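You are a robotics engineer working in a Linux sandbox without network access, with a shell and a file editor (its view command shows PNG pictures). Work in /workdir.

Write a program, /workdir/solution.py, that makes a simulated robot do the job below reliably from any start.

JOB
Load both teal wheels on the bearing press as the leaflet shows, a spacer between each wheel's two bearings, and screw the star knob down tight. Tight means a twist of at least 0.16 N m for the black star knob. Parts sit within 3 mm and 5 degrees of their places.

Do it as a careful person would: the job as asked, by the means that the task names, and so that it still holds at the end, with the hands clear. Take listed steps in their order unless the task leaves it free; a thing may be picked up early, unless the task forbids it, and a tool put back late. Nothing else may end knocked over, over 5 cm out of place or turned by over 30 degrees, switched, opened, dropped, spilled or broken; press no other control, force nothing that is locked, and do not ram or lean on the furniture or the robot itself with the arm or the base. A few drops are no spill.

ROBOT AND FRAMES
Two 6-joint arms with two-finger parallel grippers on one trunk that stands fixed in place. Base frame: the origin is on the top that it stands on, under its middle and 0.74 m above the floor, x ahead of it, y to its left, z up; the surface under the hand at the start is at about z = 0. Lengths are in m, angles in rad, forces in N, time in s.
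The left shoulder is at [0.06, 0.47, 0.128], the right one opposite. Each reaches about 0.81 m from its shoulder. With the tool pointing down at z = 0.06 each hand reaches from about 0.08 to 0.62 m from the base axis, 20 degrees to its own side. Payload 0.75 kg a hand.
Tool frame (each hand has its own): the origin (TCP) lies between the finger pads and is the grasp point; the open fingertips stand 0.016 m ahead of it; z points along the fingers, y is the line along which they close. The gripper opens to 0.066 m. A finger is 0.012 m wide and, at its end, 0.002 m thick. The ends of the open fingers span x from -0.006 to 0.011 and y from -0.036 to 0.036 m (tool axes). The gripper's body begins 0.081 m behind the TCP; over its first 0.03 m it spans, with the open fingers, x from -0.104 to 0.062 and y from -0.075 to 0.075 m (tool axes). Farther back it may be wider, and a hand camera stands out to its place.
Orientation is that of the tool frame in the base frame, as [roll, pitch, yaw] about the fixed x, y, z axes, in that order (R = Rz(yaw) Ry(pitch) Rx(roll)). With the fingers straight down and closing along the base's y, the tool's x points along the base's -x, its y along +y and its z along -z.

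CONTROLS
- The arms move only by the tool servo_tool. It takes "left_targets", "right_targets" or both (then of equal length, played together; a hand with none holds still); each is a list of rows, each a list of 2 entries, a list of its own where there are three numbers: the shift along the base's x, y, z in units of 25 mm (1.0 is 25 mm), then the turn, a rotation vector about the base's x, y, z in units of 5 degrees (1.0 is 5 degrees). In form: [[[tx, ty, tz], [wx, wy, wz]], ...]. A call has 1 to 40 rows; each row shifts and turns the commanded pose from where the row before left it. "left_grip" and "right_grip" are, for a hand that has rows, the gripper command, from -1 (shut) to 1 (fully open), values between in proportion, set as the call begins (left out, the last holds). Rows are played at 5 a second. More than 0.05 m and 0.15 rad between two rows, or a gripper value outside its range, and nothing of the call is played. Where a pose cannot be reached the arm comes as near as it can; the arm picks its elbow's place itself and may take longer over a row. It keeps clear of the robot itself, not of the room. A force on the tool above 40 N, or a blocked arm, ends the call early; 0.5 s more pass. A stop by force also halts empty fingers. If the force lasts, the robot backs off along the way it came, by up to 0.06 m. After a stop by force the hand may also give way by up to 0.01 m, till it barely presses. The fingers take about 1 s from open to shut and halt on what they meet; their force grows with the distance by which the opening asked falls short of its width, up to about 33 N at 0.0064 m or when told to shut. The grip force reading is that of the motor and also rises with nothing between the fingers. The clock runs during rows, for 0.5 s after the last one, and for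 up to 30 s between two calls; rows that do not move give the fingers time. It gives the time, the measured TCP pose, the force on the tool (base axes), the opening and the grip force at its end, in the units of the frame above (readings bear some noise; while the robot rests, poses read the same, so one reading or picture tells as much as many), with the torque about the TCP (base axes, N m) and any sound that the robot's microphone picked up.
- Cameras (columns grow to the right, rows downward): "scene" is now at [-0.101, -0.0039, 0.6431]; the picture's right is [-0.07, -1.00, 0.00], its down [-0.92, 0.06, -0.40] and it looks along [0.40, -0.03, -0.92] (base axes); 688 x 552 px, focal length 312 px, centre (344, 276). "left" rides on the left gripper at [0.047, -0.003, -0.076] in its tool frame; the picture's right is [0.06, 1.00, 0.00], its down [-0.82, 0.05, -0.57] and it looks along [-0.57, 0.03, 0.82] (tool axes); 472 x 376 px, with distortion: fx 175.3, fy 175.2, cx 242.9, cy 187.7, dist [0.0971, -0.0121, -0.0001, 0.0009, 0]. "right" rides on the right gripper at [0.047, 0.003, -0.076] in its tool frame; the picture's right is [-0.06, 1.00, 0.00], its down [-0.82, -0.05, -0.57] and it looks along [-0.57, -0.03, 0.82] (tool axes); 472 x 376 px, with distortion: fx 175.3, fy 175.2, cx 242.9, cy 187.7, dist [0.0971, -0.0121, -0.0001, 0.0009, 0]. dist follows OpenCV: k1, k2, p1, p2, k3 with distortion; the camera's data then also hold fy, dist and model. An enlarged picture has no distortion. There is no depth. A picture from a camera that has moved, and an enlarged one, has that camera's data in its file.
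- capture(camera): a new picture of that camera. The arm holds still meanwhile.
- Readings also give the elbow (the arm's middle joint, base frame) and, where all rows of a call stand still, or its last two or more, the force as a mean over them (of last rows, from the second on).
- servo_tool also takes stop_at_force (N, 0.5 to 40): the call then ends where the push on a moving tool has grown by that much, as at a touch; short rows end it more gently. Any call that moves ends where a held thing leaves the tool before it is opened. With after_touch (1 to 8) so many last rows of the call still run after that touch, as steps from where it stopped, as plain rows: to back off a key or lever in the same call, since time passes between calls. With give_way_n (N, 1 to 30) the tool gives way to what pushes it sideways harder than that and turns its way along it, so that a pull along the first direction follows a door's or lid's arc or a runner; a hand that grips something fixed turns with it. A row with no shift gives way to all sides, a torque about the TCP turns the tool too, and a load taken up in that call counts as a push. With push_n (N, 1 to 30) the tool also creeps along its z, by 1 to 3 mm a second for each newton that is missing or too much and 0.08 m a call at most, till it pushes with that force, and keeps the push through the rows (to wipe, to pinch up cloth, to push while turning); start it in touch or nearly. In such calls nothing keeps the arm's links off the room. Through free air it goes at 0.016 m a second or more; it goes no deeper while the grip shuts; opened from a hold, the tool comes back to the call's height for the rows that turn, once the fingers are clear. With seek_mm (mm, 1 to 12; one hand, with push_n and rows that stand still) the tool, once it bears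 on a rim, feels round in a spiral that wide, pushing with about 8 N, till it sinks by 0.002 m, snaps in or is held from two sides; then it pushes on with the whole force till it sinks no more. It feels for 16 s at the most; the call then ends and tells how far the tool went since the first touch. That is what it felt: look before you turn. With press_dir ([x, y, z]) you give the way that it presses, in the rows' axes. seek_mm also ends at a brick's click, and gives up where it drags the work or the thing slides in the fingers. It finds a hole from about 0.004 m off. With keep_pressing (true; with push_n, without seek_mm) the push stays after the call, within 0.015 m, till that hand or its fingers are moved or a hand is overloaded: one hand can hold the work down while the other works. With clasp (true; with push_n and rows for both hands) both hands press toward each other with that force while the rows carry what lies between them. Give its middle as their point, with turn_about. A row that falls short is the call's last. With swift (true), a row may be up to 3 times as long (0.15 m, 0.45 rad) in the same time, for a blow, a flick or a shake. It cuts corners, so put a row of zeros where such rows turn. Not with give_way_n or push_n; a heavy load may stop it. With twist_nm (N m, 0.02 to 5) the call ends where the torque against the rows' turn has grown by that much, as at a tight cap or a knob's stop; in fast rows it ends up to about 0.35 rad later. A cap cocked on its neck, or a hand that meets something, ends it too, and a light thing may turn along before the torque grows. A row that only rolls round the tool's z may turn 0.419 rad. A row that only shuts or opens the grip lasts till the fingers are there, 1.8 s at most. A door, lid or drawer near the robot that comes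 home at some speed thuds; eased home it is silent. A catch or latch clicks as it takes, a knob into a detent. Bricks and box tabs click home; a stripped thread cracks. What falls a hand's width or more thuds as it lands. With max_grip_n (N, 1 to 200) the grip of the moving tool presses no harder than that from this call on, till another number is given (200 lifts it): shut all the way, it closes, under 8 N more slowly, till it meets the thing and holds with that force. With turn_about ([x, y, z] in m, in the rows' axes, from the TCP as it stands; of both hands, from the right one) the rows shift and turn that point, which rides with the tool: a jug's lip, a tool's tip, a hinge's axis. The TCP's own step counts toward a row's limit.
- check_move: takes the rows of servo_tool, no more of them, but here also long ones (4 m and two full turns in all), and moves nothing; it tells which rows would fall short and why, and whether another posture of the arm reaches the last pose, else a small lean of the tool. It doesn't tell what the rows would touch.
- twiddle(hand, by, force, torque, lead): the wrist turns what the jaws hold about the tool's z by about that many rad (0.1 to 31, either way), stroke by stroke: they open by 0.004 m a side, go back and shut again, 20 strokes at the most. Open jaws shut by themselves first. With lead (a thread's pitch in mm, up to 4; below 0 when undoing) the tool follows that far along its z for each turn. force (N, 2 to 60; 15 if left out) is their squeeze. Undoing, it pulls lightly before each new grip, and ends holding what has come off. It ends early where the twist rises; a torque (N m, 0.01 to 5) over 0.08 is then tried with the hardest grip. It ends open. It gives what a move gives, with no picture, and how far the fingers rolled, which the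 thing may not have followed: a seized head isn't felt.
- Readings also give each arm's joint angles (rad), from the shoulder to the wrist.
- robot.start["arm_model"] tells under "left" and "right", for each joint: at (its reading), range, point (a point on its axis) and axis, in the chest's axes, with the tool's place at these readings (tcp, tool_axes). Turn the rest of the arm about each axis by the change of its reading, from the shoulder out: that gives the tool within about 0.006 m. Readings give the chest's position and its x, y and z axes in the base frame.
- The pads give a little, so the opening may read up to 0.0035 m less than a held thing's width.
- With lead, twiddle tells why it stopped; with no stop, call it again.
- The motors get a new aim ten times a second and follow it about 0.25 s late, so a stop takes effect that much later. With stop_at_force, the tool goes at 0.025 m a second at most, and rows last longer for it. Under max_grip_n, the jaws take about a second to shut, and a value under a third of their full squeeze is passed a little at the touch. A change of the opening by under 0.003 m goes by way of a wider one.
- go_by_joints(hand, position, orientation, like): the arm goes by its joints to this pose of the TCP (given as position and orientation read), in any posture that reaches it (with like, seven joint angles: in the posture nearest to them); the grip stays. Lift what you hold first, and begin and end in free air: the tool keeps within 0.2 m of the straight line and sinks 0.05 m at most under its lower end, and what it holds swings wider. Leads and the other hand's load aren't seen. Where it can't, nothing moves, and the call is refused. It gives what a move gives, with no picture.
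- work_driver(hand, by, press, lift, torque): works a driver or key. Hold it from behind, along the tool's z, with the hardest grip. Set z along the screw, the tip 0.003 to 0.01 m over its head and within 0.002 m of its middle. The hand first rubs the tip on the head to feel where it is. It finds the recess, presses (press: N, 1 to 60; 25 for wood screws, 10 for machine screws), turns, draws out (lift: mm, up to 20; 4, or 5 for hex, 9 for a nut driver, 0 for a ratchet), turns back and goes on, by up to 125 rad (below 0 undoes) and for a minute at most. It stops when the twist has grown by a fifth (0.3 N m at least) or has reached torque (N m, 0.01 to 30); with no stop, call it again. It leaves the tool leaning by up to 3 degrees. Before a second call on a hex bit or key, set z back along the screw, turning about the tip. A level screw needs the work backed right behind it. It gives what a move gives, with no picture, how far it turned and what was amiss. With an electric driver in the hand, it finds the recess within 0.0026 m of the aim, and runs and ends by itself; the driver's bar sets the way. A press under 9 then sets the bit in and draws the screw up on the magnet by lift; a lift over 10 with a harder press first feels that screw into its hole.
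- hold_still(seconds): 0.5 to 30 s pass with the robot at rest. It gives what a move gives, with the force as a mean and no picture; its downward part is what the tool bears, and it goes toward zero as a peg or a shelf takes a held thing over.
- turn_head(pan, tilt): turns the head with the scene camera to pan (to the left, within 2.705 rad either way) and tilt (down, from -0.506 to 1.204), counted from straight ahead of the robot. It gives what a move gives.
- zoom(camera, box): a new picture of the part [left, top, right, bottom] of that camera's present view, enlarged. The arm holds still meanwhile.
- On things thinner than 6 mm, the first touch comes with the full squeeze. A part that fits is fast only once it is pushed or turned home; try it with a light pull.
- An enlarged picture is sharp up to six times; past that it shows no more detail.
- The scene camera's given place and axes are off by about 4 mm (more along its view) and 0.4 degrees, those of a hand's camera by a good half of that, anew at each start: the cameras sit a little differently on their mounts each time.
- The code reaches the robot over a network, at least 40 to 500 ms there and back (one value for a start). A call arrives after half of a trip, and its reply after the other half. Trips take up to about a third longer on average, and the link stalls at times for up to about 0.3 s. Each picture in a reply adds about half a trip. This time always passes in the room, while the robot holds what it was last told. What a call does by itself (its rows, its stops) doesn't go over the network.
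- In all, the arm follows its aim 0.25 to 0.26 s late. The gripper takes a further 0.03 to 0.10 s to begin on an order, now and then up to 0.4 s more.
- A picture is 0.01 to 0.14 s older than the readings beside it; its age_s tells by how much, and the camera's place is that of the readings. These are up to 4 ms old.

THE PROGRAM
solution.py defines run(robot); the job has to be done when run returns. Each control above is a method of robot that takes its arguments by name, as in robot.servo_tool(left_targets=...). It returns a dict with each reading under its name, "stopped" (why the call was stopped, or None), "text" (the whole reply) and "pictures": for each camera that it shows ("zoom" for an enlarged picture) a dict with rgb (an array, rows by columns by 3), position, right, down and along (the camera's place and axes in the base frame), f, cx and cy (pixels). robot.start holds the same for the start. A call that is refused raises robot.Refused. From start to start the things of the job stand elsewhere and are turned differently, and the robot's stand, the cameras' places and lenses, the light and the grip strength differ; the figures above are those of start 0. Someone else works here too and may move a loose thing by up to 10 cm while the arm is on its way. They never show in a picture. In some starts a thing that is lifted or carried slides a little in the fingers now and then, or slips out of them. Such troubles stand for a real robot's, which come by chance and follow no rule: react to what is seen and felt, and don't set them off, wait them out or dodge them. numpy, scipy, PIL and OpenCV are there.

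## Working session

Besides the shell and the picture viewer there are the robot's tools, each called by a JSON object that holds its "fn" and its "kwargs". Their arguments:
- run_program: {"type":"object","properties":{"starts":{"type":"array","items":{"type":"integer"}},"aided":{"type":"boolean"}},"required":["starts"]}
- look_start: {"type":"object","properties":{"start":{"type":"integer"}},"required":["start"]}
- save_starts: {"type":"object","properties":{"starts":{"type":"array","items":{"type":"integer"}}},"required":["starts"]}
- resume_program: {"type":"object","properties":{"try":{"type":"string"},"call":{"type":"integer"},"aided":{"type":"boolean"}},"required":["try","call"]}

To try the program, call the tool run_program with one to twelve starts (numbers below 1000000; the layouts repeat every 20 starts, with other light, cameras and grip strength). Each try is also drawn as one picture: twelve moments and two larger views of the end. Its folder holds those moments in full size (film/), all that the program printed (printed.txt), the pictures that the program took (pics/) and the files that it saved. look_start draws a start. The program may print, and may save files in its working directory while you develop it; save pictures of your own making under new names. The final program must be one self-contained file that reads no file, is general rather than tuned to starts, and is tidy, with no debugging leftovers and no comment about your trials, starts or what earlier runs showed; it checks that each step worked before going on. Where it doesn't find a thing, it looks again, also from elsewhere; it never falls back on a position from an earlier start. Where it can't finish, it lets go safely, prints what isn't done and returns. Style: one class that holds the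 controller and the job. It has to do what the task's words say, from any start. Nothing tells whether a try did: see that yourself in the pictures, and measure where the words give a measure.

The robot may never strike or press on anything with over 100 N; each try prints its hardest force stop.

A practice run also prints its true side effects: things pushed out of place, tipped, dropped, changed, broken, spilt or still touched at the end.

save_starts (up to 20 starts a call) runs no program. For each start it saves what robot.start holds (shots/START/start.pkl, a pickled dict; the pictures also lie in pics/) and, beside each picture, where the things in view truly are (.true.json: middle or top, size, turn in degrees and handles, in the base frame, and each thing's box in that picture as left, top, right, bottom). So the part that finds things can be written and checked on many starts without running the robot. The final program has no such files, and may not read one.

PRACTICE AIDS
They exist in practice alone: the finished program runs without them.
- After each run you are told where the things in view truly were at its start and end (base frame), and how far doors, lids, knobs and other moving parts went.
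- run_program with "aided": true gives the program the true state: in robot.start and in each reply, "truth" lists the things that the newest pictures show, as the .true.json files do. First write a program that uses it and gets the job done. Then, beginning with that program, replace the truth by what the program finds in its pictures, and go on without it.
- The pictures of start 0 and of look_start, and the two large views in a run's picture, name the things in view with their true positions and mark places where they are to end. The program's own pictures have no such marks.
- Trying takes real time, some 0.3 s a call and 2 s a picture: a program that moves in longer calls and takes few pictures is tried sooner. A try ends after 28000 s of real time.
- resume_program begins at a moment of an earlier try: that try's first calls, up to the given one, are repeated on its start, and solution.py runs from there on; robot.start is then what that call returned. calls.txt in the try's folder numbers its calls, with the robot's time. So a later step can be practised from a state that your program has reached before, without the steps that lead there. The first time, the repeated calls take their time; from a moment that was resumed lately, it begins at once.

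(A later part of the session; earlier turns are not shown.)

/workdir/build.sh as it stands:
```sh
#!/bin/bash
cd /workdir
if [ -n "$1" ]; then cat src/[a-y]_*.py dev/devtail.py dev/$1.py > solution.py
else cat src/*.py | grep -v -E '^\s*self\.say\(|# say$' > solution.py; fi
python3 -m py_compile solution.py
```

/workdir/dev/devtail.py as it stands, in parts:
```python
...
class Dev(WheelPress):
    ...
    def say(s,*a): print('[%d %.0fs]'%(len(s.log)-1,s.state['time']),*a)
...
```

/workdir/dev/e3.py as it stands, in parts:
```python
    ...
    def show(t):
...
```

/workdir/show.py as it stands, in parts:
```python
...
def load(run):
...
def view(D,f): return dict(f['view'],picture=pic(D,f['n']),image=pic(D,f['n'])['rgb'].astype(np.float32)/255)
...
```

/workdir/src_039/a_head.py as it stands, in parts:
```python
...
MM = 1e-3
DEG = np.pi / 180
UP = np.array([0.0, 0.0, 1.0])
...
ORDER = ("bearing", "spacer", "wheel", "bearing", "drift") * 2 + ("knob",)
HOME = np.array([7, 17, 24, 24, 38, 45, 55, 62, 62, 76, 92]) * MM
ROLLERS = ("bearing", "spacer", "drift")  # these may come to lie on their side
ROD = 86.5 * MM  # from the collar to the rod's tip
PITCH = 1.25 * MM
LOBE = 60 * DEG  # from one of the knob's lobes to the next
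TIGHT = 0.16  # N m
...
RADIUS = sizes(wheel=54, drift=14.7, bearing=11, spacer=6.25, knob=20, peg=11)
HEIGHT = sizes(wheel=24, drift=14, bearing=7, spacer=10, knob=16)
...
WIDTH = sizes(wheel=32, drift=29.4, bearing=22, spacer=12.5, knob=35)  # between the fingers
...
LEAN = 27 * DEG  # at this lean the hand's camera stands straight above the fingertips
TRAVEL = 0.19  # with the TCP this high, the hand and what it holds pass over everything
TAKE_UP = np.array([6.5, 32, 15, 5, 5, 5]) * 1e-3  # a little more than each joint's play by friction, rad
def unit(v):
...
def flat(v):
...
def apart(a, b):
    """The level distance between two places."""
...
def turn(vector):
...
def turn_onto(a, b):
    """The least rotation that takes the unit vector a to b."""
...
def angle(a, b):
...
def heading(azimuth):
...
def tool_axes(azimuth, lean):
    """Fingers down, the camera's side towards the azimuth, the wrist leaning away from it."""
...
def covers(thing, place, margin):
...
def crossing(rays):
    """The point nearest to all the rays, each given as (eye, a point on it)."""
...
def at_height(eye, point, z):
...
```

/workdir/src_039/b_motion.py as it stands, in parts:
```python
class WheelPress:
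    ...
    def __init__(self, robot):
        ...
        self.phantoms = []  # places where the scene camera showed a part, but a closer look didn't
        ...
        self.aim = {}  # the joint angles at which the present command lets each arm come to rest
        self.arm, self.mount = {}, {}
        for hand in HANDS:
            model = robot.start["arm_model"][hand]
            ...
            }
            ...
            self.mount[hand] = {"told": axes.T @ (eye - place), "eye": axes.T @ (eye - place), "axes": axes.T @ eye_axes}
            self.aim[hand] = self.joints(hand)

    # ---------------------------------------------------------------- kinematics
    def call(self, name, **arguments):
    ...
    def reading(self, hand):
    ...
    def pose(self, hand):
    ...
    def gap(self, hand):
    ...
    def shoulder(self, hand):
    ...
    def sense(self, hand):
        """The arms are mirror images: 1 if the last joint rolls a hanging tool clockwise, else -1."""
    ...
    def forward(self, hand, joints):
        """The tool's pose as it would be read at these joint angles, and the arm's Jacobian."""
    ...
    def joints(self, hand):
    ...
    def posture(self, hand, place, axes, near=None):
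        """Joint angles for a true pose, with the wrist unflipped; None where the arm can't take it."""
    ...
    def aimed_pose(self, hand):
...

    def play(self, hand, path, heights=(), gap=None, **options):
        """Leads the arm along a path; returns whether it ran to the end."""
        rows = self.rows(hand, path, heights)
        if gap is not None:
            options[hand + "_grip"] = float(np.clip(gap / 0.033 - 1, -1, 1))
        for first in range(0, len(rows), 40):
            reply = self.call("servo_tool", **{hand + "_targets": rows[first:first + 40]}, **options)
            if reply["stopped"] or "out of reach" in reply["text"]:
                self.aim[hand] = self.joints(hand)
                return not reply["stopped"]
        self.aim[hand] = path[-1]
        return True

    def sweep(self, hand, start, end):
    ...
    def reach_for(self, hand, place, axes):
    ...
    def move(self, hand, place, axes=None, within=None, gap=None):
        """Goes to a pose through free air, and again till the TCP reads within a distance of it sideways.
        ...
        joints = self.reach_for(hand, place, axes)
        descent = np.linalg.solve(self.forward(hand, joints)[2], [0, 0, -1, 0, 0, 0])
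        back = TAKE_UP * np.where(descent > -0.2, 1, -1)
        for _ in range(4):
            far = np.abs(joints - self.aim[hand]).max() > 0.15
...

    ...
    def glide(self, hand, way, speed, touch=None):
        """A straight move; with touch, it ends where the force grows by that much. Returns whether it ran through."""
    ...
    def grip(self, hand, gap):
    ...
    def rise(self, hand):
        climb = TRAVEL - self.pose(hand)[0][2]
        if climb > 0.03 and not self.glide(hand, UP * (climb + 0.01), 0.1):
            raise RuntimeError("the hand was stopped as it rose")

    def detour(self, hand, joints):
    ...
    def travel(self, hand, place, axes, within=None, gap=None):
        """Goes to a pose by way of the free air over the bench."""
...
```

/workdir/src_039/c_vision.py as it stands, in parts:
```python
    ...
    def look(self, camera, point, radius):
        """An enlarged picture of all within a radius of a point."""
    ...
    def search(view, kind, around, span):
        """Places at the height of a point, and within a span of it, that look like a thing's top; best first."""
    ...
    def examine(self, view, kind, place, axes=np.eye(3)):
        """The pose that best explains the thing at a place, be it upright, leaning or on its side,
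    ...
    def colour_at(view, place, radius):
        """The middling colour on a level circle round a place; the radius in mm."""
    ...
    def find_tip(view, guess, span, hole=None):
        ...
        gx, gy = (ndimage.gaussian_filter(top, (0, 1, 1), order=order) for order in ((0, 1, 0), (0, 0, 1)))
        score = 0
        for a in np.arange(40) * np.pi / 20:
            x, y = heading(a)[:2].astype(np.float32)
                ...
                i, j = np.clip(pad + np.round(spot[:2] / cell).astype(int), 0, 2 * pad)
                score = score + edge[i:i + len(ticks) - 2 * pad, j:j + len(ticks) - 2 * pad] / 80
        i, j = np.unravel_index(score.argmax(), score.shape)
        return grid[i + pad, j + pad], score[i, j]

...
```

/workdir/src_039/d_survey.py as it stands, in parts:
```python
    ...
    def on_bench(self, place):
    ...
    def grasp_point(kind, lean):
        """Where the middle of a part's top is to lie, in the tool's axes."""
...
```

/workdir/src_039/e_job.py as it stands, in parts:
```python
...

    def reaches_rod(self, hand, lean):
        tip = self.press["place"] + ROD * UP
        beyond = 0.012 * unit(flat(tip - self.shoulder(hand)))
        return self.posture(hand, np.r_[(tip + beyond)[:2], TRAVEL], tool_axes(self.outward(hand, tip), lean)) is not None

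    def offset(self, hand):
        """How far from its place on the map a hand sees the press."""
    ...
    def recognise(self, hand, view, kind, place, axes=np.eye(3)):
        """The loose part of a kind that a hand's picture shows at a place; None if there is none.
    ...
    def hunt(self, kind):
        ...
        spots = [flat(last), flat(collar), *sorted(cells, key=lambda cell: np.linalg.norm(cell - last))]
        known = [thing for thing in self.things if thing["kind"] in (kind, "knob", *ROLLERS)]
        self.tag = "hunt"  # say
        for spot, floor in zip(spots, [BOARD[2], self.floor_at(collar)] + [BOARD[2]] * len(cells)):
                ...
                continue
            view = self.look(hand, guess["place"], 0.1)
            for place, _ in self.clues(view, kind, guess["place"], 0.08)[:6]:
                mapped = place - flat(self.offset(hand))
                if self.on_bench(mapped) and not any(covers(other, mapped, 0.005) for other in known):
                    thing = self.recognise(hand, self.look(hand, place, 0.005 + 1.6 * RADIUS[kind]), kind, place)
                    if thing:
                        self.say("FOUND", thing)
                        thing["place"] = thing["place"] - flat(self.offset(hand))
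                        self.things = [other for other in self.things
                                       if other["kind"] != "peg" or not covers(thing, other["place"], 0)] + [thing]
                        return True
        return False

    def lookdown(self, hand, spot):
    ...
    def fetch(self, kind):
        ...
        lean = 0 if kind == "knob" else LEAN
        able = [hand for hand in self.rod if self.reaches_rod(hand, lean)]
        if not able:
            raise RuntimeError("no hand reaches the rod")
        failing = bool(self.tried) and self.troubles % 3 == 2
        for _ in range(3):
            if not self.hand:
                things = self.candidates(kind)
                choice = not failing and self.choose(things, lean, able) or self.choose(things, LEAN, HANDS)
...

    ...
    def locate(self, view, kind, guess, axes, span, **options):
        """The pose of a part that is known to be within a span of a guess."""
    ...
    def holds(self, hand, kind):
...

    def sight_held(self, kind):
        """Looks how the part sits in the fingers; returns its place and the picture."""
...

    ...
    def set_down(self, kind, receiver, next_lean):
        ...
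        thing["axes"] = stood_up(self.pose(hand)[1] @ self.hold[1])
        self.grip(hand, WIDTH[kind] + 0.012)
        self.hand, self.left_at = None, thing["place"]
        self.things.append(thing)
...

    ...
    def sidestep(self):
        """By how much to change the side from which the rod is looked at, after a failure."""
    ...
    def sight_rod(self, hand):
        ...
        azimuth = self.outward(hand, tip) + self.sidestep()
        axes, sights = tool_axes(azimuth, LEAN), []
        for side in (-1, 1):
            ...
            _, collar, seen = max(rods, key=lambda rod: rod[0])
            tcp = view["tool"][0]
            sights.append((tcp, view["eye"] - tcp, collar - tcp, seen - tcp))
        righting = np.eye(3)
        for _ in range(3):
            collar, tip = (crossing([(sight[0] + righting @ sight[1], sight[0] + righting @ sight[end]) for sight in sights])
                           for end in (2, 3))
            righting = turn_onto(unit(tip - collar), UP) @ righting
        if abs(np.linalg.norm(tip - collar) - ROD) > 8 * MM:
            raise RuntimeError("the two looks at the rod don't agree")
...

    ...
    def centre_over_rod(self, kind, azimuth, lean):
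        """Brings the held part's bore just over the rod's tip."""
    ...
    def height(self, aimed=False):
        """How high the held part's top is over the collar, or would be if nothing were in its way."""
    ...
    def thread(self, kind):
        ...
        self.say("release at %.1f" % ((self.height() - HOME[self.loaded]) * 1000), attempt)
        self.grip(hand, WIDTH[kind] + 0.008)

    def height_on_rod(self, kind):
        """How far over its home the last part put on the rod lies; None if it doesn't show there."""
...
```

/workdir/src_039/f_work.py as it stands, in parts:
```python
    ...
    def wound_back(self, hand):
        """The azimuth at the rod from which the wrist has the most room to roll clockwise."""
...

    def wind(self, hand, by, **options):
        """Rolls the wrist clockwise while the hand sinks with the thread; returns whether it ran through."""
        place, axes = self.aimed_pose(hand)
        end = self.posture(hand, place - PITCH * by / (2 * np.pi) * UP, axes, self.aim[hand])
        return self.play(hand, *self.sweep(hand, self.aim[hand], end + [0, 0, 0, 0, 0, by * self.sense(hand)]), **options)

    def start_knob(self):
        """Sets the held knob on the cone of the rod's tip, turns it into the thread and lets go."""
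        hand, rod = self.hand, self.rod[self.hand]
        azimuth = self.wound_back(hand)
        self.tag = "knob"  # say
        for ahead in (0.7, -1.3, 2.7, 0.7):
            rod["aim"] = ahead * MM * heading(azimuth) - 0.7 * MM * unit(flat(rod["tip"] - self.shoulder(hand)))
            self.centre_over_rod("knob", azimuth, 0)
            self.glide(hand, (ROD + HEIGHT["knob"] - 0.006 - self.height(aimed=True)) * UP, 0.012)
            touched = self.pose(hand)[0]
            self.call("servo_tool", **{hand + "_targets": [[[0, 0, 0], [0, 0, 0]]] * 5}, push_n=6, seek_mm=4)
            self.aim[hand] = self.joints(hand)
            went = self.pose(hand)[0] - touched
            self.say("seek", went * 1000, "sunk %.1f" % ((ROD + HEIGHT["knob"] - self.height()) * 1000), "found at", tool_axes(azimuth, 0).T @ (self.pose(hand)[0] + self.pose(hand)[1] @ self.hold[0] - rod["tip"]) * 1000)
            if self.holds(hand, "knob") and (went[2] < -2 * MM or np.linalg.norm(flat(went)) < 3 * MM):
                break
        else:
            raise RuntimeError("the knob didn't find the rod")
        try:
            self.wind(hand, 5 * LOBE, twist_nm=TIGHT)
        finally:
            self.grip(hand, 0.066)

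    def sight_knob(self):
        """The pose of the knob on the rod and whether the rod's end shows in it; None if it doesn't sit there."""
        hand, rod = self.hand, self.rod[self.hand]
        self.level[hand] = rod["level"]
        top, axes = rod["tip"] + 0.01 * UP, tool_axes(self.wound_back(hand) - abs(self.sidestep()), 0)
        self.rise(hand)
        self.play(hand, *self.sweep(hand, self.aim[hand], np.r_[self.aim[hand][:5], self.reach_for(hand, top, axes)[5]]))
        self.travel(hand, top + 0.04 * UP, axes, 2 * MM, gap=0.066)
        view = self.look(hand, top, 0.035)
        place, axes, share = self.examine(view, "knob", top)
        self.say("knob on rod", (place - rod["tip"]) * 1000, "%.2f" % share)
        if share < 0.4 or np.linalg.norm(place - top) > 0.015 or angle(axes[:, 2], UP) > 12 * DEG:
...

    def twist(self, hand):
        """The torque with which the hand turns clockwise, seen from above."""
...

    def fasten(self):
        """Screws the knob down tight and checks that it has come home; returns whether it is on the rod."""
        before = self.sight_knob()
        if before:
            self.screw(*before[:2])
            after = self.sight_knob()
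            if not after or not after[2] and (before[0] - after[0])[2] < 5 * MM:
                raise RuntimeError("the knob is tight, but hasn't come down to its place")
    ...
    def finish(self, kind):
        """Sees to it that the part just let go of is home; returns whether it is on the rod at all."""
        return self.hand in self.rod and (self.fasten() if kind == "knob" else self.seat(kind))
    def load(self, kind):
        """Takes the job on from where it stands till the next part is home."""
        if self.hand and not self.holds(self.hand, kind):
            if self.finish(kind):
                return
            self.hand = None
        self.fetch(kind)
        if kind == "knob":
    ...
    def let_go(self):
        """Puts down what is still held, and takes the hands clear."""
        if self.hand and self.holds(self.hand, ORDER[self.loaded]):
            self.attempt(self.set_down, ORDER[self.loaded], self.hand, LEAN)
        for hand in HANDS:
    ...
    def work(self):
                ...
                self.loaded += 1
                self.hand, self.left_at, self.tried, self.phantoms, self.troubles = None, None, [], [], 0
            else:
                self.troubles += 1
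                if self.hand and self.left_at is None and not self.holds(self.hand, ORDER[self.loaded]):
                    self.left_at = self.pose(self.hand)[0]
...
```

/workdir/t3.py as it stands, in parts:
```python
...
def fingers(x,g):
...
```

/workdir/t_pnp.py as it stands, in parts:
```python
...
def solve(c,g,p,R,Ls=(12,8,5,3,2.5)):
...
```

```bash
cd /workdir && python3 t33.py 2>&1 | tail -62; python3 - <<'E'
exec(open('/workdir/show.py').read().split('if __name__')[0])
import collections,re
C=collections.Counter()
for run in ['039_start216','039_start213','038_start209']:
    D=pickle.load(open(f'runs/{run}/log.pkl','rb'))
    for n,k,r in D['log']:
        if n=='servo_tool':
            C[(bool(r['stopped']),'now the measured' in r['text'],'out of reach' in r['text'])]+=1
            if 'out of reach' in r['text']: t=[l for l in r['text'].split('\n') if 'reach' in l]
print(C)
try: print(t)
except: pass
E
```

```text
 [-1.83  2.2 ]
 [-3.05  3.05]]
0 0.44 elbow 1.42 desc 0.5 dip -18.5 | elbow 1.33 desc 0.1 dip -18.6 | elbow 1.29 desc 0.0 dip -18.6
0 0.45 elbow 1.37 desc 0.4 dip -18.9 | elbow 1.27 desc 0.1 dip -18.9 | elbow 1.24 desc -0.1 dip -18.9
0 0.46 elbow 1.31 desc 0.4 dip -19.2 | elbow 1.21 desc -0.0 dip -19.2 | elbow 1.18 desc -0.1 dip -19.2
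0 0.47 elbow 1.26 desc 0.3 dip -19.5 | elbow 1.15 desc -0.1 dip -19.5 | elbow 1.12 desc -0.2 dip 10.5
0 0.48 elbow 1.20 desc 0.2 dip -19.9 | elbow 1.09 desc -0.2 dip 10.9 | elbow 1.05 desc -0.4 dip 10.9
0 0.49 elbow 1.13 desc 0.1 dip -20.2 | elbow 1.02 desc -0.3 dip 11.2 | elbow 0.98 desc -0.5 dip 11.2
0 0.50 elbow 1.06 desc 0.0 dip -20.5 | elbow 0.94 desc -0.5 dip 11.5 | elbow 0.90 desc -0.7 dip 11.5
0 0.51 elbow 0.99 desc -0.1 dip -20.8 | elbow 0.86 desc -0.7 dip 11.9 | elbow 0.81 desc -1.0 dip 11.9
0 0.52 elbow 0.91 desc -0.3 dip 12.1 | elbow 0.76 desc -1.1 dip 12.2 | elbow 0.70 desc -1.5 dip 12.3
0 0.53 elbow 0.81 desc -0.5 dip 12.5 | elbow 0.64 desc -1.8 dip 12.6 | elbow 0.57 desc -2.5 dip 12.6
0 0.54 elbow 0.71 desc -1.0 dip 12.8 | elbow 0.48 desc -3.6 dip 13.0 | elbow 0.34 desc -9.1 dip 13.1
0 0.55 elbow 0.57 desc -1.9 dip 13.2 | -- | --
0 0.56 elbow 0.31 desc -8.9 dip 13.7 | -- | --
0 0.57 -- | -- | --
0 0.58 -- | -- | --
0 0.59 -- | -- | --
0 0.60 -- | -- | --
0 0.61 -- | -- | --
0 0.62 -- | -- | --
0 0.63 -- | -- | --
27 0.44 elbow 1.82 desc 1.0 dip -18.8 | elbow 1.74 desc 0.6 dip -18.9 | elbow 1.71 desc 0.5 dip -18.9
27 0.45 elbow 1.78 desc 0.9 dip -19.1 | elbow 1.70 desc 0.6 dip -19.2 | elbow 1.67 desc 0.5 dip -19.3
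27 0.46 elbow 1.74 desc 0.9 dip -19.5 | elbow 1.65 desc 0.6 dip -19.6 | elbow 1.63 desc 0.5 dip -19.6
27 0.47 elbow 1.69 desc 0.9 dip -19.8 | elbow 1.61 desc 0.6 dip -19.9 | elbow 1.59 desc 0.5 dip -19.9
27 0.48 elbow 1.65 desc 0.8 dip -20.2 | elbow 1.57 desc 0.5 dip -20.2 | elbow 1.54 desc 0.4 dip -20.2
27 0.49 elbow 1.61 desc 0.8 dip -20.5 | elbow 1.52 desc 0.5 dip -20.6 | elbow 1.50 desc 0.4 dip -20.6
27 0.50 elbow 1.56 desc 0.8 dip -20.8 | elbow 1.48 desc 0.4 dip -20.9 | elbow 1.45 desc 0.3 dip -20.9
27 0.51 elbow 1.51 desc 0.7 dip -21.2 | elbow 1.43 desc 0.4 dip -21.2 | elbow 1.40 desc 0.3 dip -21.2
27 0.52 elbow 1.46 desc 0.7 dip -21.5 | elbow 1.38 desc 0.4 dip -21.6 | elbow 1.35 desc 0.2 dip -21.6
27 0.53 elbow 1.41 desc 0.6 dip -21.8 | elbow 1.32 desc 0.3 dip -21.9 | elbow 1.29 desc 0.2 dip -21.9
27 0.54 elbow 1.36 desc 0.6 dip -22.2 | elbow 1.27 desc 0.2 dip -22.2 | elbow 1.24 desc 0.1 dip -22.2
27 0.55 elbow 1.30 desc 0.5 dip -22.5 | elbow 1.21 desc 0.2 dip -22.5 | elbow 1.18 desc 0.0 dip -22.5
27 0.56 elbow 1.24 desc 0.5 dip -22.8 | elbow 1.15 desc 0.1 dip -22.9 | elbow 1.11 desc -0.1 dip -22.9
27 0.57 elbow 1.18 desc 0.4 dip -23.2 | elbow 1.08 desc -0.0 dip -23.2 | elbow 1.05 desc -0.2 dip -23.2
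27 0.58 elbow 1.11 desc 0.3 dip -23.5 | elbow 1.01 desc -0.2 dip -23.5 | elbow 0.97 desc -0.3 dip 13.5
27 0.59 elbow 1.04 desc 0.2 dip -23.8 | elbow 0.93 desc -0.3 dip 13.8 | elbow 0.89 desc -0.5 dip 13.8
27 0.60 elbow 0.96 desc 0.1 dip -24.2 | elbow 0.84 desc -0.6 dip 14.1 | elbow 0.80 desc -0.8 dip 14.2
27 0.61 elbow 0.88 desc -0.1 dip -24.5 | elbow 0.74 desc -0.9 dip 14.5 | elbow 0.68 desc -1.3 dip 14.5
27 0.62 elbow 0.78 desc -0.4 dip 14.8 | elbow 0.61 desc -1.7 dip 14.9 | elbow 0.54 desc -2.5 dip 14.4
27 0.63 elbow 0.66 desc -0.9 dip 15.1 | elbow 0.42 desc -4.2 dip 14.8 | elbow 0.17 desc 53.2 dip -15.0
0 [ 0.25 -0.02] 0.526 0.489
1 [ 0.24 -0.01] 0.510 0.495
2 [0.32 0.04] 0.503 0.569
3 [ 0.25 -0.02] 0.526 0.489
4 [ 0.25 -0.02] 0.526 0.489
5 [ 0.25 -0.02] 0.526 0.489
6 [ 0.24 -0.02] 0.517 0.487
7 [ 0.3  -0.01] 0.538 0.515
8 [0.25 0.01] 0.494 0.517
9 [0.28 0.  ] 0.514 0.521
10 [0.3  0.03] 0.502 0.555
11 [0.29 0.01] 0.511 0.536
12 [0.24 0.  ] 0.501 0.508
13 [ 0.25 -0.02] 0.526 0.489
14 [0.24 0.  ] 0.498 0.506
15 [0.24 0.01] 0.489 0.517
16 [0.25 0.03] 0.480 0.535
17 [0.3  0.01] 0.517 0.536
18 [ 0.24 -0.01] 0.514 0.494
19 [0.29 0.03] 0.498 0.549
Counter({(False, False, False): 1610, (True, False, False): 18, (True, True, False): 9})
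```

```bash
cd /workdir && python3 - <<'E'
exec(open('/workdir/show.py').read().split('if __name__')[0])
import collections,re
C=collections.Counter()
for run in ['039_start216','039_start213','038_start209','039_start212']:
    D=pickle.load(open(f'runs/{run}/log.pkl','rb'))
    for n,k,r in D['log']:
        if n=='servo_tool' and r['stopped']:
            C[re.sub(r'[-\d.]+','#',r['stopped'])+' || '+str([a for a in k if 'targets' not in a and 'grip' not in a])]+=1
            if 'torq' in r['stopped']: t=r['text']
for k,v in C.items(): print(v,k)
print(t)
E
```

```text
11 stopped in row # (right hand): the force on the tool changed by as much as was asked; the commanded pose now lies on the row's line, as far along as the tool got || ['stop_at_force']
3 stopped in row # (right hand): it sank and bears again, or is held from two sides; the commanded pose is now the measured one || ['push_n', 'seek_mm']
2 stopped in row # (right hand): the held thing left the tool; the commanded pose is now the measured one || ['twist_nm']
3 stopped in row # (right hand): the torque grew by the amount asked; the commanded pose is now the measured one || ['twist_nm']
2 stopped in row # (right hand): the held thing left the tool; the commanded pose is now the measured one || []
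8 stopped in row # (left hand): the force on the tool changed by as much as was asked; the commanded pose now lies on the row's line, as far along as the tool got || ['stop_at_force']
2 stopped in row # (left hand): the held thing left the tool; the commanded pose is now the measured one || []
time: 934.4
left_position: [0.3257, 0.4398, 0.2512]
left_orientation: [3.126, -0.492, 0.609]
left_wrist_force: [-0.1, 0.1, -0.9]
left_torque: [-0.01, 0.0, -0.01]
left_finger_gap: 0.0656
left_grip_force: 0.0
left_joint angles: [0.414, -0.517, 0.0, 2.058, -0.419, 1.335, -2.08]
left_elbow: [-0.0293, 0.5081, 0.4186]
right_position: [0.2421, 0.0008, 0.1426]
right_orientation: [3.116, -0.044, -2.43]
right_wrist_force: [3.6, 9.6, 6.9]
right_torque: [-0.17, 0.15, -0.12]
right_finger_gap: 0.0345
right_grip_force: 22.7
right_joint angles: [1.185, 0.562, 0.0, 1.035, 0.044, 1.571, 0.473]
right_elbow: [0.1391, -0.2734, 0.3505]
right joints allow a turn about the tool's z of: [2.443, -3.491]
chest position: [0.0001, 0.0003, 0.128]
chest axes: [[1.0, 0.0, 0.0], [0.0, 1.0, 0.0], [0.0, 0.0, 1.0]]
head pan, tilt: [-0.082, 1.086]
stopped in row 28 (right hand): the torque grew by the amount asked; the commanded pose is now the measured one
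```

```bash
cd /workdir && cat > patch40.py <<'E'
import re
def sub(f,a,b):
    s=open('src/'+f).read(); assert s.count(a)==1,(f,s.count(a),a); open('src/'+f,'w').write(s.replace(a,b))
# 1 find_tip
sub('c_vision.py','''        score = 0
        for a in np.arange(40)''','''        score = shown = 0
        for a in np.arange(40)''')
sub('c_vision.py','''                score = score + edge[i:i + len(ticks) - 2 * pad, j:j + len(ticks) - 2 * pad] / 80
''','''                window = np.s_[i:i + len(ticks) - 2 * pad, j:j + len(ticks) - 2 * pad]
                score, shown = score + edge[window], shown + clear[window]
        score = score / (0.75 * shown + 20)
''')
# 2 sight_rod
sub('e_job.py','''        righting = np.eye(3)
        for _ in range(3):
            collar, tip = (crossing([(sight[0] + righting @ sight[1], sight[0] + righting @ sight[end]) for sight in sights])
                           for end in (2, 3))
            righting = turn_onto(unit(tip - collar), UP) @ righting
''','''        tcps, levers, righting = np.array(tcps), np.array(levers), np.eye(3)
        for _ in range(4):
            # The rod stands upright, and it seems to pass the hand along the line on which the hand has moved.
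            eyes, collars, tips = tcps + (levers @ righting.T).swapaxes(0, 1)
            collar, tip = (crossing(list(zip(eyes, ends))) for ends in (collars, tips))
            first, second = (at_height(eye, end, tip[2]) - tcp for eye, end, tcp in zip(eyes, tips, tcps))
            swivel = turn_onto(unit(flat(first - second)), unit(flat(tcps[1] - tcps[0])))
            righting = swivel @ turn_onto(unit(tip - collar), UP) @ righting
''')
sub('e_job.py','''        axes, sights = tool_axes(azimuth, LEAN), []''','''        axes, tcps, levers = tool_axes(azimuth, LEAN), [], []''')
sub('e_job.py','''            tcp = view["tool"][0]
            sights.append((tcp, view["eye"] - tcp, collar - tcp, seen - tcp))
''','''            tcps.append(view["tool"][0])
            levers.append(np.array([view["eye"], collar, seen]) - tcps[-1])
''')
# 3 move
sub('b_motion.py','''        descent = np.linalg.solve(self.forward(hand, joints)[2], [0, 0, -1, 0, 0, 0])
        back = TAKE_UP * np.where(descent > -0.2, 1, -1)
''','''        jacobian = self.forward(hand, joints)[2]
        descent = np.linalg.solve(jacobian, [0, 0, -1, 0, 0, 0])
        back = TAKE_UP * np.where(descent > -0.2, 1, -1)
        back += descent * max(0, jacobian[2] @ back)  # never from below
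''')
# 6 command
sub('a_head.py','''        self.arm, self.mount = {}, {}
''','''        self.command = {}  # the axes of that command
        self.arm, self.mount = {}, {}
''')
sub('a_head.py','''            self.aim[hand] = self.joints(hand)
''','''            self.aim[hand], self.command[hand] = self.joints(hand), axes
''')
sub('b_motion.py','''    def play(self, hand, path, heights=(), gap=None, **options):
        """Leads the arm along a path; returns whether it ran to the end."""
        rows = self.rows(hand, path, heights)
        if gap is not None:
            options[hand + "_grip"] = float(np.clip(gap / 0.033 - 1, -1, 1))
        for first in range(0, len(rows), 40):
            reply = self.call("servo_tool", **{hand + "_targets": rows[first:first + 40]}, **options)
            if reply["stopped"] or "out of reach" in reply["text"]:
                self.aim[hand] = self.joints(hand)
                return not reply["stopped"]
        self.aim[hand] = path[-1]
        return True
''','''    def send(self, hand, rows, end, **options):
        """Plays rows that lead to these joint angles; returns whether they ran to the end."""
        for first in range(0, len(rows), 40):
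            reply = self.call("servo_tool", **{hand + "_targets": rows[first:first + 40]}, **options)
            for _, spin in rows[first:first + 40]:
                self.command[hand] = turn(np.array(spin) * 5 * DEG) @ self.command[hand]
            if "now the measured" in reply["text"]:
                self.command[hand] = self.reading(hand)[1]
            if reply["stopped"] or "out of reach" in reply["text"]:
                self.aim[hand] = self.joints(hand)
                return not reply["stopped"]
        self.aim[hand] = end
        return True

    def play(self, hand, path, heights=(), gap=None, **options):
        """Leads the arm along a path; returns whether it ran to the end."""
        if gap is not None:
            options[hand + "_grip"] = float(np.clip(gap / 0.033 - 1, -1, 1))
        return self.send(hand, self.rows(hand, path, heights), path[-1], **options)
''')
# 7 rise
sub('b_motion.py','''        climb = TRAVEL - self.pose(hand)[0][2]
        if climb > 0.03 and not self.glide(hand, UP * (climb + 0.01), 0.1):
            raise RuntimeError("the hand was stopped as it rose")
''','''        """Lifts the hand straight up to the height for travel, or as far as the arm reaches."""
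        place, axes = self.aimed_pose(hand)
        for climb in np.arange(TRAVEL + 0.01 - self.pose(hand)[0][2], 0.02, -0.01):
            if self.posture(hand, place + climb * UP, axes, self.aim[hand]) is not None:
                if not self.glide(hand, climb * UP, 0.1):
                    raise RuntimeError("the hand was stopped as it rose")
                return
''')
sub('e_job.py','''    def reaches_rod(self, hand, lean):
        tip = self.press["place"] + ROD * UP
        beyond = 0.012 * unit''','''    def reaches_rod(self, hand, lean, spare=0.012):
        tip = self.press["place"] + ROD * UP
        beyond = spare * unit''')
sub('e_job.py','''        able = [hand for hand in self.rod if self.reaches_rod(hand, lean)]
''','''        able = [hand for hand in self.rod if self.reaches_rod(hand, lean)]
        able = [hand for hand in able if self.reaches_rod(hand, lean, 0.025)] or able
''')
# 4 holding
sub('e_job.py','''            if not self.hand:
                things''','''            if not self.holding(kind):
                things''')
sub('e_job.py','''    def sight_held(self, kind):''','''    def holding(self, kind):
        """Whether the part that was taken up is still between the fingers."""
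        if self.hold is not None and not self.holds(self.hand, kind):
            self.hold = None
        return self.hold is not None

    def release(self, gap):
        self.hold = None
        self.grip(self.hand, gap)

    def sight_held(self, kind):''')
sub('e_job.py','''        self.grip(hand, WIDTH[kind] + 0.012)
        self.hand, self.left_at = None''','''        self.release(WIDTH[kind] + 0.012)
        self.hand, self.left_at = None''')
sub('e_job.py','''        self.grip(hand, WIDTH[kind] + 0.008)

''','''        self.release(WIDTH[kind] + 0.008)

''')
sub('f_work.py','''        if self.hand and not self.holds(self.hand, kind):
            if self.finish(kind):
                return
            self.hand = None
''','''        if not self.holding(kind) and self.finish(kind):
            return
''')
sub('f_work.py','''        if self.hand and self.holds(self.hand, ORDER[self.loaded]):
''','''        if self.hand and self.holding(ORDER[self.loaded]):
''')
sub('f_work.py','''self.left_at is None and not self.holds(self.hand, ORDER[self.loaded]):''','''self.left_at is None and not self.holding(ORDER[self.loaded]):''')
sub('f_work.py','''                self.hand, self.left_at, self.tried, self.phantoms, self.troubles = None, None, [], [], 0
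''','''                self.hand, self.left_at, self.tried, self.phantoms, self.troubles = None, None, [], [], 0
''')
sub('f_work.py','''        """Sees to it that the part just let go of is home; returns whether it is on the rod at all."""''','''        """Sees to it that the part last had in a hand is home; returns whether it is on the rod at all."""''')
# 5 hunt
sub('e_job.py','''                mapped = place - flat(self.offset(hand))
                if self.on_bench(mapped) and not any(covers(other, mapped, 0.005) for other in known):
                    thing = self.recognise(hand, self.look(hand, place, 0.005 + 1.6 * RADIUS[kind]), kind, place)
                    if thing:
                        self.say("FOUND", thing)
                        thing["place"] = thing["place"] - flat(self.offset(hand))
                        self.things = [other for other in self.things
                                       if other["kind"] != "peg" or not covers(thing, other["place"], 0)] + [thing]
                        return True
        return False
''','''                if self.unmapped(kind, place - offset):
                    thing = self.recognise(hand, self.look(hand, place, 0.005 + 1.6 * RADIUS[kind]), kind, place)
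                    if thing and self.unmapped(kind, thing["place"] - offset):
                        self.say("FOUND", thing)
                        thing["place"] = thing["place"] - offset
                        self.things = [other for other in self.things
                                       if other["kind"] != "peg" or not covers(thing, other["place"], 0)] + [thing]
                        return True
        return False

    def unmapped(self, kind, place):
        """Whether a part of a kind at this place would be one that isn't on the map."""
        return self.on_bench(place) and not any(covers(other, place, 0.005) for other in self.things
                                                if other["kind"] in (kind, "knob", *ROLLERS))
''')
sub('e_job.py','''            view = self.look(hand, guess["place"], 0.1)
''','''            view, offset = self.look(hand, guess["place"], 0.1), flat(self.offset(hand))
''')
sub('e_job.py','''        known = [thing for thing in self.things if thing["kind"] in (kind, "knob", *ROLLERS)]
''','')
E
python3 patch40.py && ./build.sh x8 && echo ok
```

```text
Traceback (most recent call last):
  File "/workdir/patch40.py", line 43, in <module>
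    sub('a_head.py','''        self.arm, self.mount = {}, {}
    ~~~^^^^^^^^^^^^^^^^^^^^^^^^^^^^^^^^^^^^^^^^^^^^^^^^^^^^^
  File "/workdir/patch40.py", line 3, in sub
    s=open('src/'+f).read(); assert s.count(a)==1,(f,s.count(a),a); open('src/'+f,'w').write(s.replace(a,b))
                                    ^^^^^^^^^^^^^
AssertionError: ('a_head.py', 0, '        self.arm, self.mount = {}, {}\n')
```

```bash
cd /workdir && cp src_039/* src/ && cat > ed.py <<'E'
import glob
def sub(f,a,b):
    hits=[(p,open(p).read()) for p in sorted(glob.glob('/workdir/src/*.py'))]
    hits=[(p,s) for p,s in hits if a in s]
    assert len(hits)==1 and hits[0][1].count(a)==1,([(p,s.count(a)) for p,s in hits],a)
    p,s=hits[0]; open(p,'w').write(s.replace(a,b))
E
python3 - <<'E'
s=open('/workdir/patch40.py').read()
s='from ed import sub\n'+s[s.index('# 1 find_tip'):]
open('/workdir/patch40.py','w').write(s)
E
python3 patch40.py && ./build.sh x8 && echo ok
```

```text
Traceback (most recent call last):
  File "/workdir/patch40.py", line 45, in <module>
    sub('a_head.py','''            self.aim[hand] = self.joints(hand)
    ~~~^^^^^^^^^^^^^^^^^^^^^^^^^^^^^^^^^^^^^^^^^^^^^^^^^^^^^^^^^^^^^^
  File "/workdir/ed.py", line 5, in sub
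    assert len(hits)==1 and hits[0][1].count(a)==1,([(p,s.count(a)) for p,s in hits],a)
           ^^^^^^^^^^^^^^^^^^^^^^^^^^^^^^^^^^^^^^^
AssertionError: ([('/workdir/src/b_motion.py', 2), ('/workdir/src/f_work.py', 1)], '            self.aim[hand] = self.joints(hand)\n')
```

```bash
cd /workdir && cp src_039/* src/ && python3 - <<'E'
s=open('/workdir/patch40.py').read()
s=s.replace("""sub('a_head.py','''            self.aim[hand] = self.joints(hand)
''','''            self.aim[hand], self.command[hand] = self.joints(hand), axes
''')""","""sub('a_head.py','''eye_axes}
            self.aim[hand] = self.joints(hand)
''','''eye_axes}
            self.aim[hand], self.command[hand] = self.joints(hand), axes
''')""")
open('/workdir/patch40.py','w').write(s)
E
python3 patch40.py && ./build.sh x8 && echo ok
```

```text
ok
```

```bash
cd /workdir && cat > patch41.py <<'E'
s=open('/workdir/src/f_work.py').read()
a=s.index('    def wind(self'); b=s.index('    def twist(self')
new='''    def wind(self, hand, by, **options):
        """Rolls the wrist clockwise while the hand sinks with the thread; returns whether it ran through."""
        count = int(abs(by) / 0.12) + 1
        spin = self.command[hand][:, 2] * by / count  # about any other axis the tool would wobble
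        row = [(spin * PITCH / (2 * np.pi) / 0.025).tolist(), (spin / (5 * DEG)).tolist()]
        return self.send(hand, [row] * count, self.aim[hand] + [0, 0, 0, 0, 0, by * self.sense(hand)], **options)

    def wind_to(self, hand, axes):
        joints = self.reach_for(hand, self.aimed_pose(hand)[0], axes)
        if not self.wind(hand, (joints - self.aim[hand])[5] * self.sense(hand)):
            raise RuntimeError("the wrist was stopped as it turned back")

    def start_knob(self):
        """Sets the held knob on the cone of the rod's tip, turns it into the thread and lets go."""
        hand, rod = self.hand, self.rod[self.hand]
        azimuth = self.wound_back(hand)
        self.tag = "knob"  # say
        for ahead in (0.7, -1.3, 2.7, 0.7):
            rod["aim"] = ahead * MM * heading(azimuth) - 0.7 * MM * unit(flat(rod["tip"] - self.shoulder(hand)))
            self.centre_over_rod("knob", azimuth, 0)
            self.glide(hand, (ROD + HEIGHT["knob"] - 0.006 - self.height(aimed=True)) * UP, 0.012)
            touched = self.pose(hand)[0]
            self.play(hand, [self.aim[hand]] * 5, push_n=6, seek_mm=4)
            self.aim[hand] = self.joints(hand)
            went = self.pose(hand)[0] - touched
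            self.say("seek", went * 1000, "sunk %.1f" % ((ROD + HEIGHT["knob"] - self.height()) * 1000), "found at", tool_axes(azimuth, 0).T @ (self.pose(hand)[0] + self.pose(hand)[1] @ self.hold[0] - rod["tip"]) * 1000)
            if not self.holding("knob"):
                raise RuntimeError("the knob has left the fingers")
            if went[2] < -2 * MM or np.linalg.norm(flat(went)) < 3 * MM:
                break
        else:
            raise RuntimeError("the knob didn't find the rod")
        try:
            self.wind(hand, 5 * LOBE, twist_nm=TIGHT)
        finally:
            self.release(0.066)

    def sight_knob(self, near):
        """The pose of the knob on the rod and whether the rod's end shows in it; None if it doesn't sit there."""
        hand, rod = self.hand, self.rod[self.hand]
        self.level[hand] = rod["level"]
        top, axes = np.r_[near[:2], rod["tip"][2] + 0.01], tool_axes(self.wound_back(hand) - abs(self.sidestep()), 0)
        self.rise(hand)
        if apart(self.pose(hand)[0], top) < 0.03:
            self.wind_to(hand, axes)
        self.travel(hand, top + 0.04 * UP, axes, 2 * MM, gap=0.066)
        view = self.look(hand, top, 0.04)
        starts = [top] + [place for place, _ in self.search(view, "knob", top, 0.02)[:1]]
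        place, axes, share = max((self.examine(view, "knob", start) for start in starts), key=lambda found: found[2])
        self.say("knob on rod", (place - rod["tip"]) * 1000, "%.2f" % share)
        if share < 0.4 or apart(place, top) > 0.025 or abs(place - top)[2] > 0.015 or angle(axes[:, 2], UP) > 12 * DEG:
            return None
        # Seen from aside, the rod's bright end shows in the hole only once the knob is down.
        end, face = self.colour_at(view, place - (HOME[-1] - ROD) * UP, 1.5), self.colour_at(view, place, 9)
        self.say("  end/face", end.mean(), face.mean())
        return place, axes, end.mean() > 1.3 * face.mean()

    def grasp_knob(self, top, axes):
        """Winds the wrist back and closes the fingers on the knob near this pose; returns its axes in the tool's."""
        hand, first = self.hand, self.wound_back(self.hand)
        for stage in range(3):
            # With the camera towards a lobe, the fingers lie in valleys.
            if not stage:
                tool = tool_axes(first - (first - np.arctan2(axes[1, 0], axes[0, 0])) % LOBE, 0)
                self.wind_to(hand, tool)
            self.move(hand, top + self.grasp_point("knob", 0), tool, 1 * MM)
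            view = self.look(hand, top, 0.03)
            top, axes = self.locate(view, "knob", top, axes, 0.008, tilt=2, twist=5)
            self.say("  knob off", view["tool"][1].T @ (top - view["tool"][0]) * 1000, "twist %.1f" % (((np.arctan2(axes[1, 0], axes[0, 0]) - np.arctan2(view["tool"][1][1, 0], view["tool"][1][0, 0])) / DEG + 30) % 60 - 30))
            if apart(top, view["tool"][0]) < 1.5 * MM:
                break
        self.grip(hand, 0)
        if not self.holds(hand, "knob"):
            raise RuntimeError("the knob isn't between the fingers")

    def stroke(self, free):
        """Turns the held knob as far as the wrist goes; returns whether it got tight. Free lists the twists
        that it took to turn the knob while it was loose."""
        hand = self.hand
        if self.wind(hand, 4 * LOBE, twist_nm=TIGHT):
            free.append(self.twist(hand))
            return False
        while self.aim[hand][5] * self.sense(hand) < 2.95 and self.wind(hand, 0.03) and self.holds(hand, "knob"):
            self.say("  twist", self.twist(hand), "%.3f" % self.joints(hand)[5], "free", free)
            if self.twist(hand) - np.median(free or 0) > 1.6 * TIGHT:
                return True
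        return False

    def screw(self, top, axes):
        """Turns the knob at this pose, stroke by stroke, till it is tight; returns where it is then."""
        hand, free = self.hand, []
        self.move(hand, top + 0.04 * UP)
        for _ in range(16):
            try:
                self.grasp_knob(top, axes)
                tight = self.stroke(free)
                tcp, tool = self.pose(hand)
                self.say("stroke", (tcp - self.grasp_point("knob", 0) - top) * 1000, self.state[hand + "_wrist_force"], self.twist(hand), "%.1f" % (self.gap(hand) * 1000))
                top, axes = tcp - self.grasp_point("knob", 0), turn(UP * np.arctan2(tool[1, 0], tool[0, 0]))
            finally:
                self.grip(hand, 0.066)
            if tight:
                return top
        raise RuntimeError("the knob doesn't get tight")

'''
s=s[:a]+new+s[b:]
s=s.replace('''        before = self.sight_knob()
        if before:
            self.screw(*before[:2])
            after = self.sight_knob()
''','''        before = self.sight_knob(self.rod[self.hand]["tip"])
        if before:
            after = self.sight_knob(self.screw(*before[:2]))
''')
s=s.replace('''        """Winds the wrist back and closes the fingers on the knob near this pose; returns its axes in the tool's."""
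        hand, first = self.hand, self.wound_back(self.hand)
        for stage in range(3):
            # With the camera towards a lobe, the fingers lie in valleys.
            if not stage:
                tool = tool_axes(first - (first - np.arctan2(axes[1, 0], axes[0, 0])) % LOBE, 0)
                self.wind_to(hand, tool)
''','''        """Winds the wrist back, centres the fingers on the knob near this pose and closes them."""
        hand, first = self.hand, self.wound_back(self.hand)
        # With the camera towards a lobe, the fingers lie in valleys.
        tool = tool_axes(first - (first - np.arctan2(axes[1, 0], axes[0, 0])) % LOBE, 0)
        self.wind_to(hand, tool)
        for _ in range(3):
''')
open('/workdir/src/f_work.py','w').write(s)
E
python3 patch41.py && ./build.sh x8 && sed -n 1,30p p.sh && ./p.sh 039 'knob on rod|stroke|twist|seek' | head -70
```

```text
#!/bin/bash
# p.sh run [grep pattern]
for d in runs/$1*; do echo "== $d"; grep -v '^ *$' $d/printed.txt | grep -E "${2:-.}"; done
== runs/039_start212
[442 721s] seek [ 3.9 -0.6 -5. ] sunk -0.7 found at [  2.94   2.4  -16.7 ]
[452 752s] knob on rod [ 7.92 -4.37 20.62] 0.64
[457 770s] stroke 4.17 [ 0.71 -0.05 -1.18] [-1.2, -1.8, 2.9] 0.04 34.3
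[463 794s] stroke 4.18 [-0.59  0.35 -1.15] [-0.5, -2.9, -0.2] 0.05 34.5
[468 816s] stroke 4.17 [ 0.41  0.15 -3.62] [4.2, 10.8, 9.1] 0.09 35.7
[473 839s] stroke 4.18 [ 1.61 -0.55 -2.19] [3.3, 5.1, 5.3] 0.04 34.0
[479 863s] stroke 4.18 [ 1.01 -0.35 -3.75] [3.1, 3.7, 3.9] 0.04 35.1
[486 890s] stroke 4.18 [ 0.61  0.05 -1.12] [4.3, 9.6, 8.8] 0.07 35.8
[491 912s] stroke 4.17 [ 1.11  0.05 -1.79] [3.8, 6.9, 6.9] 0.1 34.4
[498 935s]   twist 0.17 0.473 free [0.04, 0.05, 0.09, 0.04, 0.04, 0.07, 0.1]
[499 936s]   twist 0.28 0.482 free [0.04, 0.05, 0.09, 0.04, 0.04, 0.07, 0.1]
[500 937s]   twist 0.32 0.506 free [0.04, 0.05, 0.09, 0.04, 0.04, 0.07, 0.1]
[507 952s] knob on rod [-4.58 15.6  22.85] 0.38
[519 972s] knob on rod [ 7.9  17.59 10.1 ] 0.29
== runs/039_start213
== runs/039_start214
[429 766s] knob on rod [ 1.49 -1.55 27.94] 0.34
[492 884s] knob on rod [-2.31 16.07 22.08] 0.31
[535 970s] seek [-0.9  2.1 -3.4] sunk 7.6 found at [ 0.42 -1.65 -8.39]
[545 1004s] knob on rod [-0.01  0.3   9.52] 0.64
[550 1023s] stroke 4.17 [-0.4   1.02  0.56] [1.9, 5.4, 2.9] 0.06 35.3
[556 1048s] stroke 4.18 [-0.7   2.22 -1.71] [3.2, 8.3, 4.4] 0.08 34.6
[561 1071s] stroke 4.17 [-0.3   0.52 -2.78] [0.2, -1.1, 1.0] 0.06 34.4
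[566 1093s] stroke 4.18 [-0.4   0.62 -1.95] [-1.3, -7.4, 0.7] 0.03 35.4
[572 1118s] stroke 4.18 [-0.8   2.72 -1.12] [-0.3, -2.7, 0.1] 0.08 34.6
[578 1143s] stroke 4.18 [-0.5   0.82 -1.29] [-0.8, -4.5, 1.1] 0.08 34.1
[583 1166s] stroke 4.17 [-0.5   0.52 -2.75] [-2.8, -10.1, -0.3] 0.07 35.6
[590 1190s]   twist 0.01 1.519 free [0.06, 0.08, 0.06, 0.03, 0.08, 0.08, 0.07]
[591 1191s]   twist 0.21 1.522 free [0.06, 0.08, 0.06, 0.03, 0.08, 0.08, 0.07]
[592 1192s]   twist 0.3 1.551 free [0.06, 0.08, 0.06, 0.03, 0.08, 0.08, 0.07]
[593 1194s]   twist 0.25 1.572 free [0.06, 0.08, 0.06, 0.03, 0.08, 0.08, 0.07]
[594 1195s]   twist 0.27 1.607 free [0.06, 0.08, 0.06, 0.03, 0.08, 0.08, 0.07]
[595 1196s]   twist 0.31 1.628 free [0.06, 0.08, 0.06, 0.03, 0.08, 0.08, 0.07]
[596 1197s]   twist 0.35 1.664 free [0.06, 0.08, 0.06, 0.03, 0.08, 0.08, 0.07]
[603 1214s] knob on rod [-0.43 -0.29  2.38] 0.65
== runs/039_start215
[428 721s] knob on rod [ 4.42 -1.19 14.95] 0.66
[433 738s] stroke 4.18 [-0.54  0.7   0.92] [-3.3, -9.0, -0.4] 0.06 35.1
[440 765s] stroke 4.18 [-2.64  2.    0.46] [3.9, 10.3, 10.8] 0.07 34.6
[446 790s] stroke 4.18 [ 0.76 -0.3  -3.41] [1.7, 4.6, 4.8] 0.06 33.9
[452 814s] stroke 4.18 [-0.94  0.8   0.12] [-1.6, -4.2, 2.6] 0.06 35.4
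[458 839s] stroke 4.18 [-1.94  1.5  -2.65] [1.1, 3.0, 4.3] 0.05 34.4
[464 863s] stroke 4.18 [-0.14  0.5  -4.12] [-0.5, -2.5, 1.8] 0.05 34.4
[469 885s] stroke 4.18 [-0.84  0.8   0.41] [-1.3, -4.1, 4.8] 0.05 35.3
[475 910s] stroke 4.18 [-1.44  1.2  -0.25] [4.5, 11.4, 9.7] 0.07 33.9
[481 933s]   twist 0.05 1.596 free [0.06, 0.07, 0.06, 0.06, 0.05, 0.05, 0.05, 0.07]
[482 934s]   twist 0.22 1.612 free [0.06, 0.07, 0.06, 0.06, 0.05, 0.05, 0.05, 0.07]
[483 935s]   twist 0.24 1.637 free [0.06, 0.07, 0.06, 0.06, 0.05, 0.05, 0.05, 0.07]
[484 936s]   twist 0.27 1.670 free [0.06, 0.07, 0.06, 0.06, 0.05, 0.05, 0.05, 0.07]
[485 937s]   twist 0.31 1.701 free [0.06, 0.07, 0.06, 0.06, 0.05, 0.05, 0.05, 0.07]
[486 938s]   twist 0.33 1.725 free [0.06, 0.07, 0.06, 0.06, 0.05, 0.05, 0.05, 0.07]
[493 954s] knob on rod [ 4.25 -1.64  7.13] 0.62
== runs/039_start216
[557 941s] seek [ 0.8  2.3 -3.7] sunk -0.3 found at [  1.78  -1.39 -16.34]
[567 971s] knob on rod [ 1.47  2.34 17.04] 0.65
[571 987s] stroke 4.17 [ 5.28 -4.38  1.33] [8.5, 14.3, 4.3] 0.1 35.1
[578 1016s] stroke 4.17 [ 8.68 -8.78  4.16] [4.9, 2.8, 6.1] 0.1 35.5
[587 1045s]   twist 0.01 1.433 free [0.1, 0.1]
[588 1046s]   twist 0.03 1.465 free [0.1, 0.1]
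[589 1047s]   twist 0.03 1.495 free [0.1, 0.1]
[590 1048s]   twist 0.05 1.526 free [0.1, 0.1]
[591 1049s]   twist 0.02 1.557 free [0.1, 0.1]
[592 1050s]   twist 0.05 1.589 free [0.1, 0.1]
[593 1051s]   twist 0.03 1.620 free [0.1, 0.1]
[594 1052s]   twist 0.01 1.646 free [0.1, 0.1]
[595 1053s]   twist 0.0 1.676 free [0.1, 0.1]
[596 1054s]   twist -0.01 1.704 free [0.1, 0.1]
[597 1055s]   twist 0.06 1.732 free [0.1, 0.1]
[598 1056s]   twist 0.0 1.762 free [0.1, 0.1]
```

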